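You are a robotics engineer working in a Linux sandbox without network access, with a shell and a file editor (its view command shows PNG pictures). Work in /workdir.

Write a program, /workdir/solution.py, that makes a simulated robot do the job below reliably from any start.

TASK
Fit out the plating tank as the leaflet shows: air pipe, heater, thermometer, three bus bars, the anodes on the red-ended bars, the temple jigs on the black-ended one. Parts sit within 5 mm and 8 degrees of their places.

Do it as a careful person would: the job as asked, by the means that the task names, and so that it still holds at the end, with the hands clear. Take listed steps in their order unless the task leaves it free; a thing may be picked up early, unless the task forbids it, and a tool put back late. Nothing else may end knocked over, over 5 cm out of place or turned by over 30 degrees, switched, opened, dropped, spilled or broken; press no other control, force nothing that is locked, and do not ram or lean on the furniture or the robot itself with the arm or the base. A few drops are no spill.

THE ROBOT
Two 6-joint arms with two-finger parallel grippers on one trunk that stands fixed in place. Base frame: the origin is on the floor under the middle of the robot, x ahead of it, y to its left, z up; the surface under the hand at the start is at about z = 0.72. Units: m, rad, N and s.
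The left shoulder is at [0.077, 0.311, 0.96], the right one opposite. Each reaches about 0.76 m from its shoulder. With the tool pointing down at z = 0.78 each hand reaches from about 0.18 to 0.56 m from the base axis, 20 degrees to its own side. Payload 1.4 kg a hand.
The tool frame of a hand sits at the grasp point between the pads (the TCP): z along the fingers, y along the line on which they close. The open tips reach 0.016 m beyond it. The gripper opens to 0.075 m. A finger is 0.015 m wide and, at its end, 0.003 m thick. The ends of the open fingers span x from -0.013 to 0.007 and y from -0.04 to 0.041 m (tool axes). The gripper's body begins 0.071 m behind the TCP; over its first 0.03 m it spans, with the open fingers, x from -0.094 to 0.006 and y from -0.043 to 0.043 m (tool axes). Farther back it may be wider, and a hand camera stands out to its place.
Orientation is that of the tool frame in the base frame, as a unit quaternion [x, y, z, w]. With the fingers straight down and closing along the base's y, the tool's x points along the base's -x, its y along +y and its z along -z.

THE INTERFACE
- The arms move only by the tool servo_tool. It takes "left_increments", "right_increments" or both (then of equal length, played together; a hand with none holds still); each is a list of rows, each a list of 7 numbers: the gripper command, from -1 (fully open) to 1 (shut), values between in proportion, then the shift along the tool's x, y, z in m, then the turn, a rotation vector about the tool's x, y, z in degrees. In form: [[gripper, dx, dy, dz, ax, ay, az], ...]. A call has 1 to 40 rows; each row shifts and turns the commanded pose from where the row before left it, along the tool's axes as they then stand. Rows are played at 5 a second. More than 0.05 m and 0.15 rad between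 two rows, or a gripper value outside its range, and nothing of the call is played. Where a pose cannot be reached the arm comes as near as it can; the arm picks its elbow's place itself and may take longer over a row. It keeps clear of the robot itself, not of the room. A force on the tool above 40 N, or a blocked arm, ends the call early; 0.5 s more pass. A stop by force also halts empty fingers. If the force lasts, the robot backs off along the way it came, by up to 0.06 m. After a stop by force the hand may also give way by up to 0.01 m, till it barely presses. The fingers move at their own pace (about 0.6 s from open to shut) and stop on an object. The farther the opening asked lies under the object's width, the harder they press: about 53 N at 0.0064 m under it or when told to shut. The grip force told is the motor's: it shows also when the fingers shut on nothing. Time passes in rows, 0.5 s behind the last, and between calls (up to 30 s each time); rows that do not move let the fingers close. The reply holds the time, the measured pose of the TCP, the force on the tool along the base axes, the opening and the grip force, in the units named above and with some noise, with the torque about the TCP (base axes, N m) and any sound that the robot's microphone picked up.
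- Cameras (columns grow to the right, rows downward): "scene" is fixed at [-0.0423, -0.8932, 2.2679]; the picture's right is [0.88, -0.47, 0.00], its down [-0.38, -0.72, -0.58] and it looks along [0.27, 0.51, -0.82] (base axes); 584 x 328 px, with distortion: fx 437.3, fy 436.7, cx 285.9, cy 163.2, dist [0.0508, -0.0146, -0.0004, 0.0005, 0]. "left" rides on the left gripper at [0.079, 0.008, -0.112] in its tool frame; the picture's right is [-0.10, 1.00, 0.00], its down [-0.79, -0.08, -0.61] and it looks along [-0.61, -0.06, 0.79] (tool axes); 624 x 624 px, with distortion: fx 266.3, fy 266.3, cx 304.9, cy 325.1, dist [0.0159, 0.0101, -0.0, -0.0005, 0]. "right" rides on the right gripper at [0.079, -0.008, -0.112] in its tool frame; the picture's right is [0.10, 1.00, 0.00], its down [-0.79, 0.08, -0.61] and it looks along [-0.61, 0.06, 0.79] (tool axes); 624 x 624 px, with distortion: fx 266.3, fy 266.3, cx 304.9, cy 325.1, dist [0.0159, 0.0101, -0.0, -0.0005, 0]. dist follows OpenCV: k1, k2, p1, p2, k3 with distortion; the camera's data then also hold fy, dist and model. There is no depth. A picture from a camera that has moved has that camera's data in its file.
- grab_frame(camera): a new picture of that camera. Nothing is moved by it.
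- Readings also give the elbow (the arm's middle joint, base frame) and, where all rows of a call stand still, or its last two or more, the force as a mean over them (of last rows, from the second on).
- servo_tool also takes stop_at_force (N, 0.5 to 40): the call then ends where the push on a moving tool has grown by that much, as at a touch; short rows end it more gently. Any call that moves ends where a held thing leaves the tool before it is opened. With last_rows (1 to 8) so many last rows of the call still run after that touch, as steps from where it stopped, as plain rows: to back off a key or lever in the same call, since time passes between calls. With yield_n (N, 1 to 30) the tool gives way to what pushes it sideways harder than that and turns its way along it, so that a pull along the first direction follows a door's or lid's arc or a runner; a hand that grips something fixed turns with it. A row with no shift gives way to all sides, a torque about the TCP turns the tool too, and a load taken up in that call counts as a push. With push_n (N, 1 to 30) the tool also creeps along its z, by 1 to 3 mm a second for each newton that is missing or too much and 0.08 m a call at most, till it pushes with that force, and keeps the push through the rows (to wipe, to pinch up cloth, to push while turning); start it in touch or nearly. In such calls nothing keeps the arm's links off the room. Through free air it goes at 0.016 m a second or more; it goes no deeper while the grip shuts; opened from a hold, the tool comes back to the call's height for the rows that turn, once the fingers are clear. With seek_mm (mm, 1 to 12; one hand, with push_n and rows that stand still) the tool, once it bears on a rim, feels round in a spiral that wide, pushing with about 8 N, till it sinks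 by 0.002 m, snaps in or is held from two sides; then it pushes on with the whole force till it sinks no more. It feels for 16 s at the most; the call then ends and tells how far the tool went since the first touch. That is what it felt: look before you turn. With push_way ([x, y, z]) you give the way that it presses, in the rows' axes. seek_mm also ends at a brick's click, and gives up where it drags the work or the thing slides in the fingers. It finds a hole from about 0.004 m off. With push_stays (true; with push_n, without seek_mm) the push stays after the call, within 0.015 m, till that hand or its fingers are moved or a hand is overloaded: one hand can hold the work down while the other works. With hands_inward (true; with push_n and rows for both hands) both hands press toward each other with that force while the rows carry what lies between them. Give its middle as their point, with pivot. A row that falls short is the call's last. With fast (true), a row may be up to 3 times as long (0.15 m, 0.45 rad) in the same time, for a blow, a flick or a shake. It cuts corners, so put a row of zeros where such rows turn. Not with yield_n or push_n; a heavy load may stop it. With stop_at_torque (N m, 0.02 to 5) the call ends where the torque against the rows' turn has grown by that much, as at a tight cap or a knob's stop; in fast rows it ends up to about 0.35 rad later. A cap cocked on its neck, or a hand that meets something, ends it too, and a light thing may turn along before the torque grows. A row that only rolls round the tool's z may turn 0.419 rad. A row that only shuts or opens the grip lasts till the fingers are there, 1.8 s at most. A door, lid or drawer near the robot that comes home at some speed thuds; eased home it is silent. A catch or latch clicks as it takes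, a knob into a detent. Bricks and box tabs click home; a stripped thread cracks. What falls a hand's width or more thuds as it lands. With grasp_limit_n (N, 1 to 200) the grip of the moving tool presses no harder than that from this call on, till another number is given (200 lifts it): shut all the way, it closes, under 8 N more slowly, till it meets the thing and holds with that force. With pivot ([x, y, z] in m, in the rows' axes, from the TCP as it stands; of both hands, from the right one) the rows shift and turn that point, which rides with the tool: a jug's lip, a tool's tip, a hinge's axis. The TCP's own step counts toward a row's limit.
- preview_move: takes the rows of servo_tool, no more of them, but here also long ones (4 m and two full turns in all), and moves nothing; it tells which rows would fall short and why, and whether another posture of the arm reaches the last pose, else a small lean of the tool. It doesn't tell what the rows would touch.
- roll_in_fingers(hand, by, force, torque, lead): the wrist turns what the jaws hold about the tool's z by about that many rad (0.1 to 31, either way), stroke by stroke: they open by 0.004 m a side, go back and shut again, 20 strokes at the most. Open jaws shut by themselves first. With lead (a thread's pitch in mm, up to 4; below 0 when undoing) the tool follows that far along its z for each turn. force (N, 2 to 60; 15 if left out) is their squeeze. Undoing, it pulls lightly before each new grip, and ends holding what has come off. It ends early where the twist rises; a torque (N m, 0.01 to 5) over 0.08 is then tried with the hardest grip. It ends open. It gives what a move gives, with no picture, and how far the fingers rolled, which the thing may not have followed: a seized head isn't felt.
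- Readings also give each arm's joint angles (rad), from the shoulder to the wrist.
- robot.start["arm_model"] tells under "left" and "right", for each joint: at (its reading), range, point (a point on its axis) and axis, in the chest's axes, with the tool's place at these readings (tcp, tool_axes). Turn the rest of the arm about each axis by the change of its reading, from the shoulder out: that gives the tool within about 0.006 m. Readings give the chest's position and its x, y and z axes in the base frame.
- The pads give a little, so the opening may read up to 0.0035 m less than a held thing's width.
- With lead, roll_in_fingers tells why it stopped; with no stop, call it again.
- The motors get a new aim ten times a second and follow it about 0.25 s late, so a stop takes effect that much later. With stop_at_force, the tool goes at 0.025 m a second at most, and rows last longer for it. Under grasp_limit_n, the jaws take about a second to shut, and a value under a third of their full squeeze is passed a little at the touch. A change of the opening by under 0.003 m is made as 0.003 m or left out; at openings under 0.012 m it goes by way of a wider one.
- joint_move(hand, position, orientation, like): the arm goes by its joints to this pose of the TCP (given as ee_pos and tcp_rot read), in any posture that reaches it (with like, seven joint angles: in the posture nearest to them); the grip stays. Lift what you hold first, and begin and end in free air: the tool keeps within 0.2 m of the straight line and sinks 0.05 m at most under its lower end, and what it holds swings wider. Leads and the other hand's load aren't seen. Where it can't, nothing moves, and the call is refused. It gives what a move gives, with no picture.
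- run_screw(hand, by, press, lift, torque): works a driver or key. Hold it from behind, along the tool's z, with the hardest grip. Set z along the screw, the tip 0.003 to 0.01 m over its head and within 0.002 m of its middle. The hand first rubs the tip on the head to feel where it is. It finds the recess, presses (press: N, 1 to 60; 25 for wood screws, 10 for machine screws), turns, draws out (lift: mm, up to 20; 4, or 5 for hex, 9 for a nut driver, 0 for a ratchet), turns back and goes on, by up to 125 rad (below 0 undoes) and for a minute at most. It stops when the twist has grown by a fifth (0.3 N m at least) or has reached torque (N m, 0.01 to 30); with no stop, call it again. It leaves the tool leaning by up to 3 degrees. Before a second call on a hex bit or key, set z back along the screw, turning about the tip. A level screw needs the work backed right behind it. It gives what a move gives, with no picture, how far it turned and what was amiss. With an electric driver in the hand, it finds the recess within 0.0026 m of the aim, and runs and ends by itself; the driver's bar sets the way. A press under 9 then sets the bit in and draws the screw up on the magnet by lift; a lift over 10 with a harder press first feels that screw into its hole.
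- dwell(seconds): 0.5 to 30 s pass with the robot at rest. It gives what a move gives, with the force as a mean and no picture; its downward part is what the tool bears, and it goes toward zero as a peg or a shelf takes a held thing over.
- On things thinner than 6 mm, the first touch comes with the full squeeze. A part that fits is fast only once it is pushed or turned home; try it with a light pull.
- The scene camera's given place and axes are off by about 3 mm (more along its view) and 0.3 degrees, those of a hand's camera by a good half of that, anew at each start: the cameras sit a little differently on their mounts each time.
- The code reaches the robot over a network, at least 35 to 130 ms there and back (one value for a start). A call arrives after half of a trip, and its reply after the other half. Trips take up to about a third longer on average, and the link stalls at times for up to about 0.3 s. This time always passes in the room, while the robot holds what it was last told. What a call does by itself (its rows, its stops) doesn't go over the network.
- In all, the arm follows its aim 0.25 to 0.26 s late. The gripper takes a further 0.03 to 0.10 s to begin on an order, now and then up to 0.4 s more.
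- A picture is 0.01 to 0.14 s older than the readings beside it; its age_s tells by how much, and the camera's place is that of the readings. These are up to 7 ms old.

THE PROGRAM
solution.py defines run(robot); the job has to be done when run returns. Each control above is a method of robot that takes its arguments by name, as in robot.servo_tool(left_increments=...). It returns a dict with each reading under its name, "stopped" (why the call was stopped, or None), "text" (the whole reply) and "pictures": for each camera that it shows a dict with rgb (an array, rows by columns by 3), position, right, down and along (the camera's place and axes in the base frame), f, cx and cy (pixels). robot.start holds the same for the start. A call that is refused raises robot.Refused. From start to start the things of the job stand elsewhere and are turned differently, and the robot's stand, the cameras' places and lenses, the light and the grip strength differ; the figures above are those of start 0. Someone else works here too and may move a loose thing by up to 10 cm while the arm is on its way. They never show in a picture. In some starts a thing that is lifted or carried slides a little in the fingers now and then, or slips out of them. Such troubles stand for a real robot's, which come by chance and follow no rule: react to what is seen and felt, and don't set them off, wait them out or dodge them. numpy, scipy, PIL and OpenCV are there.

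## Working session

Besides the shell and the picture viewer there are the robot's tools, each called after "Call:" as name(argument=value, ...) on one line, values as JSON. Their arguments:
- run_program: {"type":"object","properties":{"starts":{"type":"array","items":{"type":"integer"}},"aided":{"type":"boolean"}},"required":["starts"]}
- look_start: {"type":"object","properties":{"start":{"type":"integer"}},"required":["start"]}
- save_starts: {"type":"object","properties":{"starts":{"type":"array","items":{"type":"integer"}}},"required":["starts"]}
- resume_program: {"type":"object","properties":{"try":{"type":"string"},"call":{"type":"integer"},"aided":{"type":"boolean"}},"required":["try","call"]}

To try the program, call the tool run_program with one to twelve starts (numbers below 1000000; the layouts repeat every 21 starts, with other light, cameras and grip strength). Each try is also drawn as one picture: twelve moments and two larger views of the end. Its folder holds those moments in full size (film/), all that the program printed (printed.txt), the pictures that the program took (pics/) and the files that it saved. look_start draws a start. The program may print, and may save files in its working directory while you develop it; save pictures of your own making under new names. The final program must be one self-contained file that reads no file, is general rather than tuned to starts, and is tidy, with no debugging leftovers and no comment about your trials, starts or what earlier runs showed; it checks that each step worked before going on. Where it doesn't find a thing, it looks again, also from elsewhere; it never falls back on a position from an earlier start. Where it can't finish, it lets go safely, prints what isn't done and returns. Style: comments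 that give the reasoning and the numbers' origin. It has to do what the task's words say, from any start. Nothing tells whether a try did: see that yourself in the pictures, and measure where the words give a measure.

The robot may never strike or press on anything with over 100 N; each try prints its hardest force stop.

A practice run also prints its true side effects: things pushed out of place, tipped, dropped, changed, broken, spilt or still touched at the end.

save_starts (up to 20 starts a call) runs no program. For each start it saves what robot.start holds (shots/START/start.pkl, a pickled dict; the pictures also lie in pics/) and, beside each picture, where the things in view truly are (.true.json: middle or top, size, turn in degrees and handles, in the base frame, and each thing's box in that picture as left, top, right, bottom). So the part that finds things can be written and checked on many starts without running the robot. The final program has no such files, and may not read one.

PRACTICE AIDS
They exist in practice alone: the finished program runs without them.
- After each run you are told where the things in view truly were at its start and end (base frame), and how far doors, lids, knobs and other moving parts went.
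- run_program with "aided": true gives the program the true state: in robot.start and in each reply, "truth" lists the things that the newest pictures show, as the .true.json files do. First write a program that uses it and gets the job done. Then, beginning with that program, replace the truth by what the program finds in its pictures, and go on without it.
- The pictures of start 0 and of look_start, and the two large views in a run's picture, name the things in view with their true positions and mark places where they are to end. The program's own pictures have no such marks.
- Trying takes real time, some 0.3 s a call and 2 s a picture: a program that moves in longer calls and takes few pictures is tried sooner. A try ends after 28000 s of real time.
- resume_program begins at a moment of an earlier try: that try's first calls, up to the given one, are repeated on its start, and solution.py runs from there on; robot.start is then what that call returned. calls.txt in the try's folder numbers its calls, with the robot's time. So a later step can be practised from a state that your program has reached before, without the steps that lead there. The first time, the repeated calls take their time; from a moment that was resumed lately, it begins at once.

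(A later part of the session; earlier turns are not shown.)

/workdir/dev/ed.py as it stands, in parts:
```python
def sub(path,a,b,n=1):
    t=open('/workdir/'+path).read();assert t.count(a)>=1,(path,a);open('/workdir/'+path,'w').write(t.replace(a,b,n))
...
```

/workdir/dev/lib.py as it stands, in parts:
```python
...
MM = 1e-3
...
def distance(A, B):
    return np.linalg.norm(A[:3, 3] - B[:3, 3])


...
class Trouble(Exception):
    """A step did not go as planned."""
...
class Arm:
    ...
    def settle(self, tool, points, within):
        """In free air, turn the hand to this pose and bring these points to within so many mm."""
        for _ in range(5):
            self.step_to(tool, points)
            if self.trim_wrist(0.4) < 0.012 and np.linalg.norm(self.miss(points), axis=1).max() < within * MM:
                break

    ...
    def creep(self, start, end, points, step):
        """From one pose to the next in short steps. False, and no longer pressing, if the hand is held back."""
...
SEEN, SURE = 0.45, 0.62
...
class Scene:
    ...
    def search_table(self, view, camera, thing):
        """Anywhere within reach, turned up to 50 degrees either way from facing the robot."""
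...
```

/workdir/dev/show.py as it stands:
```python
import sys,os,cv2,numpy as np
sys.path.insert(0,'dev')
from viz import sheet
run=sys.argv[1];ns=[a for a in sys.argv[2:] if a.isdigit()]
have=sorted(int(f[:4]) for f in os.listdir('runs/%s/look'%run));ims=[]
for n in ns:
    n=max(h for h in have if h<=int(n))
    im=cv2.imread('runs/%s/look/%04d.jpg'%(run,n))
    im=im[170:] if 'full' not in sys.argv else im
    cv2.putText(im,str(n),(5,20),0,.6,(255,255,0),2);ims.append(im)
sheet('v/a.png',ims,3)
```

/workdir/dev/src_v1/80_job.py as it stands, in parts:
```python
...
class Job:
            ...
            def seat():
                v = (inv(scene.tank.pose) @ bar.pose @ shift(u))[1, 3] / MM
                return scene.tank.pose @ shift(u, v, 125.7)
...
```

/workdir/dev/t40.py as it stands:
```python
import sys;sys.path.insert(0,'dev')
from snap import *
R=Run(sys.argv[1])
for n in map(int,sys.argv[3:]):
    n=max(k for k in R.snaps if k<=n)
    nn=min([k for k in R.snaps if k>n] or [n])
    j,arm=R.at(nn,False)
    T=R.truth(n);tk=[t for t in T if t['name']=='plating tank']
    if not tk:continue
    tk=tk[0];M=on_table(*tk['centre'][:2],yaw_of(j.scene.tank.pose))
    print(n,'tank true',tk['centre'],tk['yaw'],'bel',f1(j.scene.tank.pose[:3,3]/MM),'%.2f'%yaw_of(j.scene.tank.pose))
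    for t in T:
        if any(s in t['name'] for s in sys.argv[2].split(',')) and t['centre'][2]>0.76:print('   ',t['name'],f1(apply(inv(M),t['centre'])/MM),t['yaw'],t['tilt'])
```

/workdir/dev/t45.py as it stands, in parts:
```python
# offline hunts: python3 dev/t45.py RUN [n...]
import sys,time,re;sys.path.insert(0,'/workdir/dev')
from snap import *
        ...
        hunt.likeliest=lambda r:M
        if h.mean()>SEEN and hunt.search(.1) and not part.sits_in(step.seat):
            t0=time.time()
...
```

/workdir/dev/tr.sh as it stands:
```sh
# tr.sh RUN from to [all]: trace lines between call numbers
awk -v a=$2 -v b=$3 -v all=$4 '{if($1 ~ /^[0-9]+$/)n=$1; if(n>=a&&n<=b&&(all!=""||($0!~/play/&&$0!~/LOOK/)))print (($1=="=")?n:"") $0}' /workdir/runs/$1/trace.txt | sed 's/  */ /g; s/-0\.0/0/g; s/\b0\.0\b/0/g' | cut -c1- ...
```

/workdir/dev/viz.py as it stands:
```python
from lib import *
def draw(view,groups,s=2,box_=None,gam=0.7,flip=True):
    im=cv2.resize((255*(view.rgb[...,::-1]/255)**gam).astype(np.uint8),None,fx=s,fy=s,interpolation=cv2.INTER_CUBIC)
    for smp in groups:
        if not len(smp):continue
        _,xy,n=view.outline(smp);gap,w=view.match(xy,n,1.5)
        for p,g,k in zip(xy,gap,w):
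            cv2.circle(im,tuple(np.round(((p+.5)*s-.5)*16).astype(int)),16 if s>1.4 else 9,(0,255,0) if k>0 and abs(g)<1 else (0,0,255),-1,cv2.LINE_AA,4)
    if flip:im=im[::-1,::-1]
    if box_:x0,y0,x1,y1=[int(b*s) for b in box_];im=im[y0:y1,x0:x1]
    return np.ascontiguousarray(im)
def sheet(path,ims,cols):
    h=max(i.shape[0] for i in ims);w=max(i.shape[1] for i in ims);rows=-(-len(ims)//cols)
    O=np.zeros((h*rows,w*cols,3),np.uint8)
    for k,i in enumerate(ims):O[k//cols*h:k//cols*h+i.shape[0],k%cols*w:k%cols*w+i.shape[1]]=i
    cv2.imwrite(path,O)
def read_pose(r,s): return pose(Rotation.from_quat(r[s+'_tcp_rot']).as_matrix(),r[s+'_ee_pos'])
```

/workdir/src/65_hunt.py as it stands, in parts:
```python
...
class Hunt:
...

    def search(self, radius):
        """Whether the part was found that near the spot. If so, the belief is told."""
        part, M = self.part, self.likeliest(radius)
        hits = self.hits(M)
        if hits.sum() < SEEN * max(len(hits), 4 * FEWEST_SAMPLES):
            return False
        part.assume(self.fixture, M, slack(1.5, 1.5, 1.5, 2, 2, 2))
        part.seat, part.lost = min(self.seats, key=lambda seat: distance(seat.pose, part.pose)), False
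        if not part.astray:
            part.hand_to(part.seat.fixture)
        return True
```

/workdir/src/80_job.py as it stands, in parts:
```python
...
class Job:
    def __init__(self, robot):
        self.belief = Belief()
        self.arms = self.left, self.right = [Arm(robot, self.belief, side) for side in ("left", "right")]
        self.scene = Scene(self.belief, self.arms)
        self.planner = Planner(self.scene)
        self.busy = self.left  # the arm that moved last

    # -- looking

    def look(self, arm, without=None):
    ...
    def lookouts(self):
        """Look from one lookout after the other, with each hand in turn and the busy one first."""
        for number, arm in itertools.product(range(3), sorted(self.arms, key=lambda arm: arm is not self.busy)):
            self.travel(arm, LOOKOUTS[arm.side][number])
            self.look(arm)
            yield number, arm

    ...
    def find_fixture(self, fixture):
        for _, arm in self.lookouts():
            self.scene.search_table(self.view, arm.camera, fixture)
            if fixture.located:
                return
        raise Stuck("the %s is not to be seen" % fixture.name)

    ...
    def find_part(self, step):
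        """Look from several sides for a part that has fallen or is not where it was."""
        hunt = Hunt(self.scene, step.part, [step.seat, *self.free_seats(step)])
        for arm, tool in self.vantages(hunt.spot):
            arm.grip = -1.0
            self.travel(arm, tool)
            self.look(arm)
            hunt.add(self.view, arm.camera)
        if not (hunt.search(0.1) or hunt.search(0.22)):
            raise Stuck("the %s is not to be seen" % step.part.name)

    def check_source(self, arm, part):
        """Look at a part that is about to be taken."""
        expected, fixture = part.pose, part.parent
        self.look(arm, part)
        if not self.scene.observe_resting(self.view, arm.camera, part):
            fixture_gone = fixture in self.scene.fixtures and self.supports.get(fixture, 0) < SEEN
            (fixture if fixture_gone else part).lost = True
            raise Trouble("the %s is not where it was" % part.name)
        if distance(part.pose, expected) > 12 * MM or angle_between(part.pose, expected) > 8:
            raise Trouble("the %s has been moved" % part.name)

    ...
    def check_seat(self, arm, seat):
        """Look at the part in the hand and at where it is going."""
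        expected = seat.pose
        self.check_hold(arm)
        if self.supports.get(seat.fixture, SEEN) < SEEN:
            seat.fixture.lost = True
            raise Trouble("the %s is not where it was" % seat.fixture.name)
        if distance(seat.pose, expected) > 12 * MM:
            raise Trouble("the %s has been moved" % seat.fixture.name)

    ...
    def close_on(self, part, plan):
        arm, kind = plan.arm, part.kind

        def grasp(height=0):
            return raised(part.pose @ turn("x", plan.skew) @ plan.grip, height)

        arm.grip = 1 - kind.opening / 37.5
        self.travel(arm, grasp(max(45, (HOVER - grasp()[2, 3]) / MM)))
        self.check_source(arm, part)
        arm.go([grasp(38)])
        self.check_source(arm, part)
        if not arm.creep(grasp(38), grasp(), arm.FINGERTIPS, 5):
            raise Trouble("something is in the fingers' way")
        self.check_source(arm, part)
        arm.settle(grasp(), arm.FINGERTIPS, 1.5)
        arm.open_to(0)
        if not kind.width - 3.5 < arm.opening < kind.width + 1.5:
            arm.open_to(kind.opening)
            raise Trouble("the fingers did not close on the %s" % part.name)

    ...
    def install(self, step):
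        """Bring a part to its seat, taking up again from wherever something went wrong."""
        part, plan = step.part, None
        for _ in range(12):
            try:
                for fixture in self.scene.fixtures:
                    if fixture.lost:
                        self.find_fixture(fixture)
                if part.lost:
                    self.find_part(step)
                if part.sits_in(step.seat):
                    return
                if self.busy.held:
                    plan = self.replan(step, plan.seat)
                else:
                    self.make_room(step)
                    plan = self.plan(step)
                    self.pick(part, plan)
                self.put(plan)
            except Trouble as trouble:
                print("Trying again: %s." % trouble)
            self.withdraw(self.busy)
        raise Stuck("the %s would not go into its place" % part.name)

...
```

```bash
cd /workdir; bash dev/tr.sh 025_start44 1361 1410 all | cut -c1-200; python3 dev/t40.py 025_start44 "anode,bus bar" 1359 1383;  python3 dev/show.py 025_start44 1359 1364 1367 1380 1383 1400
```

```text
1361 FELL anode n1337 row 0/5 to[-1 3 115] -> [1 19 -25] yaw -2 tilt 24 z 0.788 found err [0 1 0] tilt 24
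1361 PICK anode right az 90 tilt 60 lean 0
 1362 l play31 at [323 411 1024] miss [1.0 -2.3 -0.2] [-0.3 0.5 0.1] trim [0 0 0] F [4 2 2] w 74.9 
 1363 r play20 at [552 -147 944] miss [-3.1 -0.4 4.9] [-0.5 -0.1 1.6] trim [0 0 0] F [-8 -3 -2] w 34.2 
 1365 LOOK r tank 0.87 jig s 0.88
1365 = anode 0.86 grip[-0.2 -37.3 82.3][0.2 -0.9 1.1] true[0.4 0.8 -0.3] tilt 24
 1366 r play1 at [549 -147 893] miss [-5.5 -1.2 2.0] [-0.6 0.7 1.1] trim [0 0 0] F [0 -0 3] w 34.2 
 1368 LOOK r tank 0.86 jig s 0.85
1368 = anode 0.73 grip[0.6 -18.5 36.9][0.2 -0.8 0.8] true[0.4 0.7 -0.2] tilt 24
 1369 r play1 at [554 -145 890] miss [-0.9 0.6 3.9] [0.1 -0.5 0.3] trim [1.0 0.2 -1.2] F [-0 -1 3] w 34.2 
 1370 r play1 at [555 -146 890] miss [0.5 -0.3 3.3] [0.1 -0.7 0.1] trim [1.3 -0.1 -2.4] F [-3 -1 2] w 34.2 
 1371 r play1 at [553 -146 890] miss [-1.9 0 -0.3] [0 0 0] trim [0 0 0] F [8 1 -0] w 34.2 
1371 SAY Trying again: something is in the fingers' way.
 1372 r play1 at [554 -144 903] miss [0.4 1.4 5.3] [0.2 -1.2 0.1] trim [0.8 0 0.1] F [0 -1 -4] w 34.2 
 1373 r play1 at [555 -146 910] miss [1.7 0.2 4.1] [0.3 -1.2 0] trim [0.5 -0.6 -1.1] F [1 0 -4] w 34.2 
 1374 r play1 at [553 -146 916] miss [0.2 -0.3 2.6] [0.3 -1.2 0] trim [-0.2 -0.7 -2.3] F [1 0 -4] w 34.2 
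 1375 r play1 at [554 -145 924] miss [0.4 0.9 1.7] [0.2 -1.2 0.1] trim [-0.3 -0.6 -3.4] F [1 -0 -3] w 34.2 
 1376 r play1 at [553 -147 930] miss [0.2 -0.5 0.1] [0.2 -1.2 -0.2] trim [-0.5 -0.9 -4.1] F [0 0 -4] w 34.2 
1376 PICK anode right az 90 tilt 60 lean 0
 1377 r play3 at [554 -146 944] miss [-1.2 0.2 5.3] [0.2 -0.8 0.4] trim [0 0 0] F [-8 -2 -2] w 34.2 
 1379 LOOK r tank 0.88 jig s 0.91
1379 = anode 0.86 grip[-1.2 -37.9 81.8][0.4 -0.1 0.7] true[0.5 0.7 -0.3] tilt 24
 1380 r play1 at [546 -150 893] miss [-8.2 -2.7 1.6] [-0.4 1.1 0.5] trim [0 0 0] F [-0 1 3] w 34.2 
 1382 LOOK r tank 0.86 jig s 0.84
1382 = anode 0.70 grip[0.3 -20.5 35.1][0.2 -0.2 0.7] true[0.5 0.7 -0.2] tilt 24
 1383 r play1 at [554 -147 889] miss [-1.3 0 3.1] [0.1 -0.5 0.6] trim [1.2 0.1 -0.9] F [-7 -3 -0] w 34.2 
 1384 r play1 at [554 -146 889] miss [-0.5 0.6 2.4] [0.1 -0.7 0.6] trim [1.7 0.1 -2.1] F [-8 -3 0] w 34.2 
 1385 r play1 at [555 -145 884] miss [0.1 1.1 2.3] [0.1 -0.9 0.6] trim [1.9 -0.1 -3.1] F [-0 -1 3] w 34.2 
 1386 r play1 at [555 -146 878] miss [-0.3 0 1.3] [0.1 -0.7 0.5] trim [1.8 -0.6 -4.1] F [-0 -0 3] w 34.2 
 1387 r play1 at [555 -145 872] miss [0.2 1.0 -0.8] [0.1 -0.7 0.6] trim [1.9 -0.6 -4.6] F [0 -1 4] w 34.2 
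 1388 r play1 at [557 -147 869] miss [1.4 -0.6 1.0] [0 -1.0 0.5] trim [1.8 -1.1 -4.3] F [-1 1 4] w 34.2 
 1389 r play1 at [555 -147 864] miss [0 -1.0 1.0] [0 -0.8 0.5] trim [1.2 -0.8 -4.7] F [-1 0 3] w 34.2 
 1390 r play1 at [556 -146 862] miss [0.3 0 3.4] [0 -1.0 0.5] trim [1.1 -0.5 -5.1] F [-3 -2 8] w 33.8 
 1391 r play1 at [556 -146 861] miss [0.6 -0.1 2.7] [0.1 -1.1 0.5] trim [1.0 -0.5 -6.3] F [-4 -2 12] w 33.8 
 1392 r play1 at [556 -147 862] miss [0.3 -0.4 1.2] [0.2 -0.4 -0.1] trim [1.2 -0.8 -4.7] F [0 0 8] w 33.8 
1392 SAY Trying again: something is in the fingers' way.
 1393 r play1 at [560 -147 873] miss [4.3 -0.4 1.2] [0.3 -1.2 -0.2] trim [1.0 -0.7 -5.2] F [4 2 -2] w 34.2 
 1394 r play1 at [559 -148 882] miss [3.1 -0.7 0.7] [0.4 -1.4 -0.1] trim [-0.2 -0.6 -5.7] F [1 0 -3] w 34.2 
 1395 r play1 at [557 -147 891] miss [1.2 -0.5 -0.5] [0.4 -1.3 0] trim [-1.4 -0.3 -6.1] F [0 0 -3] w 34.2 
 1396 r play1 at [557 -147 902] miss [0.9 -0.2 0.7] [0.4 -1.4 0] trim [-1.9 -0.1 -5.9] F [1 1 -4] w 34.2 
 1397 r play1 at [557 -146 910] miss [1.1 0.5 -0.4] [0.4 -1.4 0] trim [-2.3 0 -6.2] F [1 -0 -4] w 34.2 
 1398 r play1 at [555 -146 920] miss [-0.5 0.9 -1.1] [0.3 -1.3 0.1] trim [-2.8 -0.2 -6.1] F [1 0 -5] w 34.2 
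 1399 r play1 at [555 -146 931] miss [-1.0 1.3 0.3] [0.4 -1.4 0.2] trim [-2.7 -0.6 -5.7] F [1 -1 -4] w 34.2 
1399 PICK anode right az 90 tilt 60 lean 0
 1400 r play4 at [554 -147 943] miss [-1.1 -0.5 4.3] [-0.1 -0.8 0.7] trim [0 0 0] F [-9 -3 -2] w 34.2 
 1402 LOOK r tank 0.88 jig s 0.91
1402 = anode 0.85 grip[0 -37.6 81.4][0.6 -0.4 0.5] true[0.5 0.7 -0.2] tilt 24
 1403 r play1 at [546 -150 893] miss [-8.7 -2.9 1.9] [-0.7 1.1 0.6] trim [0 0 0] F [-0 0 2] w 34.2 
 1405 LOOK r tank 0.87 jig s 0.83
1405 = anode 0.72 grip[1.2 -21.0 34.7][0.1 -0.6 0.5] true[0.5 0.7 -0.2] tilt 24
 1406 r play1 at [554 -147 890] miss [-1.3 -0.1 3.7] [-0.1 -0.8 0.5] trim [1.2 0.5 -0.9] F [0 0 3] w 34.2 
 1407 r play1 at [555 -146 890] miss [-0.2 0.3 4.0] [-0.1 -1.2 0.7] trim [1.7 0.5 -2.1] F [-3 -2 1] w 34.2 
 1408 r play1 at [553 -146 892] miss [-1.7 -0.1 1.9] [0.1 -0.1 0] trim [0 0 0] F [8 2 -0] w 34.2 
1408 SAY Trying again: something is in the fingers' way.
 1409 r play1 at [554 -144 907] miss [0.7 2.4 6.7] [0.4 -1.2 0.1] trim [0.7 0 -0.8] F [1 -0 -3] w 34.2 
 1410 r play1 at [553 -146 913] miss [0.4 0.6 4.7] [0.5 -1.5 0] trim [0.3 -1.0 -2.0] F [0 0 -3] w 34.2 
1357 tank true [0.568, -0.096, 0.779] -85.0 bel [567.6 -97.2 720.1] -84.78
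    red-ended bus bar [-0.5 -49.2 118.0] -85.0 0
    black-ended bus bar [1.1 0.9 118.0] -85.0 0
    red-ended bus bar [-2.6 48.4 118.0] -85.0 0
    nickel anode [-49.9 58.8 69.0] -82.0 17
    nickel anode [51.7 -27.8 68.0] -87.0 24
    anode stand [-278.9 -8.6 60.0] -80.0 0
1382 tank true [0.568, -0.096, 0.779] -85.0 bel [567.5 -97.3 720.1] -84.78
    red-ended bus bar [-0.5 -49.2 118.0] -85.0 0
    black-ended bus bar [1.1 0.9 118.0] -85.0 0
    red-ended bus bar [-2.6 48.4 118.0] -85.0 0
    nickel anode [-49.9 58.8 69.0] -82.0 17
    nickel anode [51.7 -27.8 68.0] -87.0 24
```

View /workdir/v/a.png

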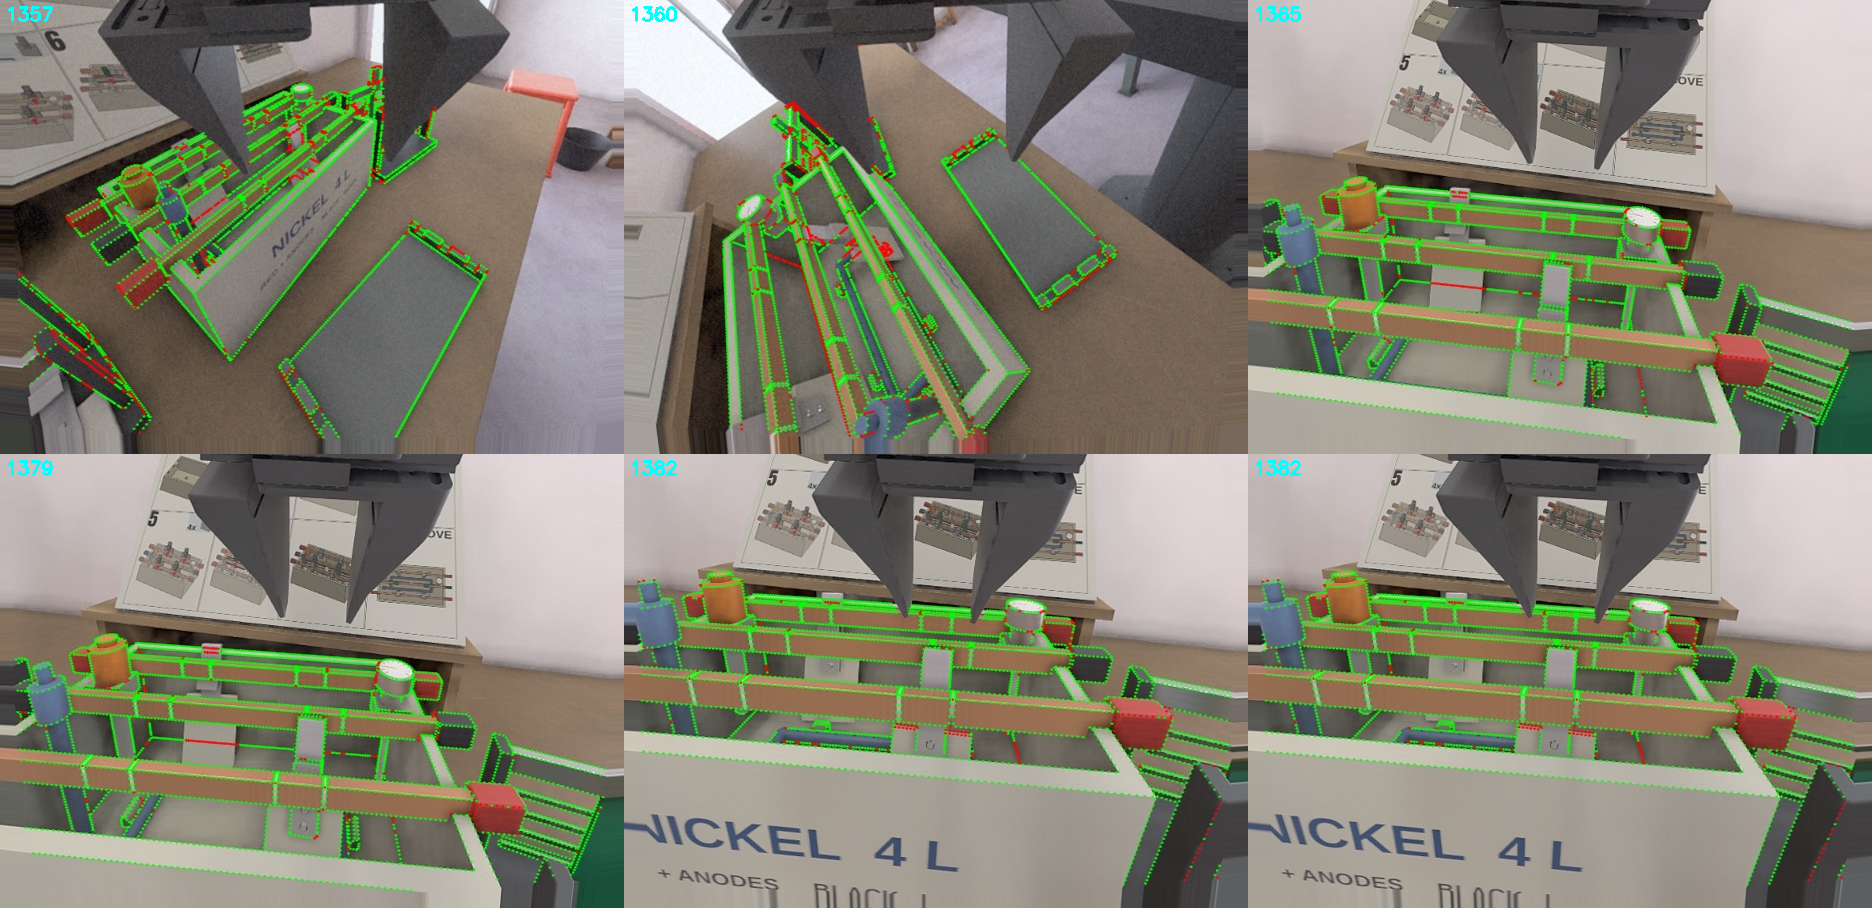

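```bash
cd /workdir; cat > /tmp/e.py <<'E'
import sys;sys.path.insert(0,'/workdir/dev')
from ed import *
sub('src/80_job.py','''        for _, arm in self.lookouts():
            self.scene.search_table(self.view, arm.camera, fixture)
            if fixture.located:
                return
''','''        expected = fixture.pose
        for _, arm in self.lookouts():
            self.scene.search_table(self.view, arm.camera, fixture)
            if fixture.located:
                if distance(fixture.pose, expected) < 5 * MM:  # a false alarm: the view at work must be a poor one
                    self.needed -= 0.1
                return
''')
sub('src/80_job.py','''        self.busy = self.left  # the arm that moved last
''','''        self.busy = self.left  # the arm that moved last
        self.view, self.supports = None, {}  # the last picture, and the share of each fixture's edges found in it
        self.needed = SEEN  # a fixture with a lower share is looked for afresh
''')
sub('src/80_job.py','self.supports.get(fixture, 0) < SEEN','self.supports.get(fixture, 0) < self.needed')
sub('src/80_job.py','self.supports.get(seat.fixture, SEEN) < SEEN','self.supports.get(seat.fixture, 1) < self.needed')
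sub('src/80_job.py','''        part, plan = step.part, None
''','''        part, plan, self.needed = step.part, None, SEEN
''')
sub('src/80_job.py','''        if not arm.creep(grasp(38), grasp(), arm.FINGERTIPS, 5):
            raise Trouble("something is in the fingers' way")
        self.check_source(arm, part)
        arm.settle(grasp(), arm.FINGERTIPS, 1.5)
''','''        free = arm.creep(grasp(38), grasp(), arm.FINGERTIPS, 5)
        self.check_source(arm, part)
        if free:
            arm.settle(grasp(), arm.FINGERTIPS, 1.5)
        elif distance(arm.hand.pose, grasp()) > 5 * MM:
            raise Trouble("something is in the fingers' way")
''')
sub('src/80_job.py','hunt.search(0.1) or hunt.search(0.22)','hunt.search(0.1, SEEN) or hunt.search(0.22, SEEN - 0.06)')
sub('src/65_hunt.py','def search(self, radius):','def search(self, radius, needed):')
sub('src/65_hunt.py','hits.sum() < SEEN * max','hits.sum() < needed * max')
sub('src/65_hunt.py','"""Whether the part was found that near the spot. If so, the belief is told."""','"""Whether that share of the part\'s edges was found that near the spot. If so, the belief is told."""')
sub('dev/t45.py','hunt.search(.1)','hunt.search(.1,SEEN)')
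E
python3 /tmp/e.py; bash dev/build.sh dev/rec.py dev/x_trace.py dev/x_run.py; rm -rf runs/017* runs/018* runs/019* runs/020*; df -h /workdir | tail -1
```

```text
/dev/vda        252G   11G   71G  13% /
```

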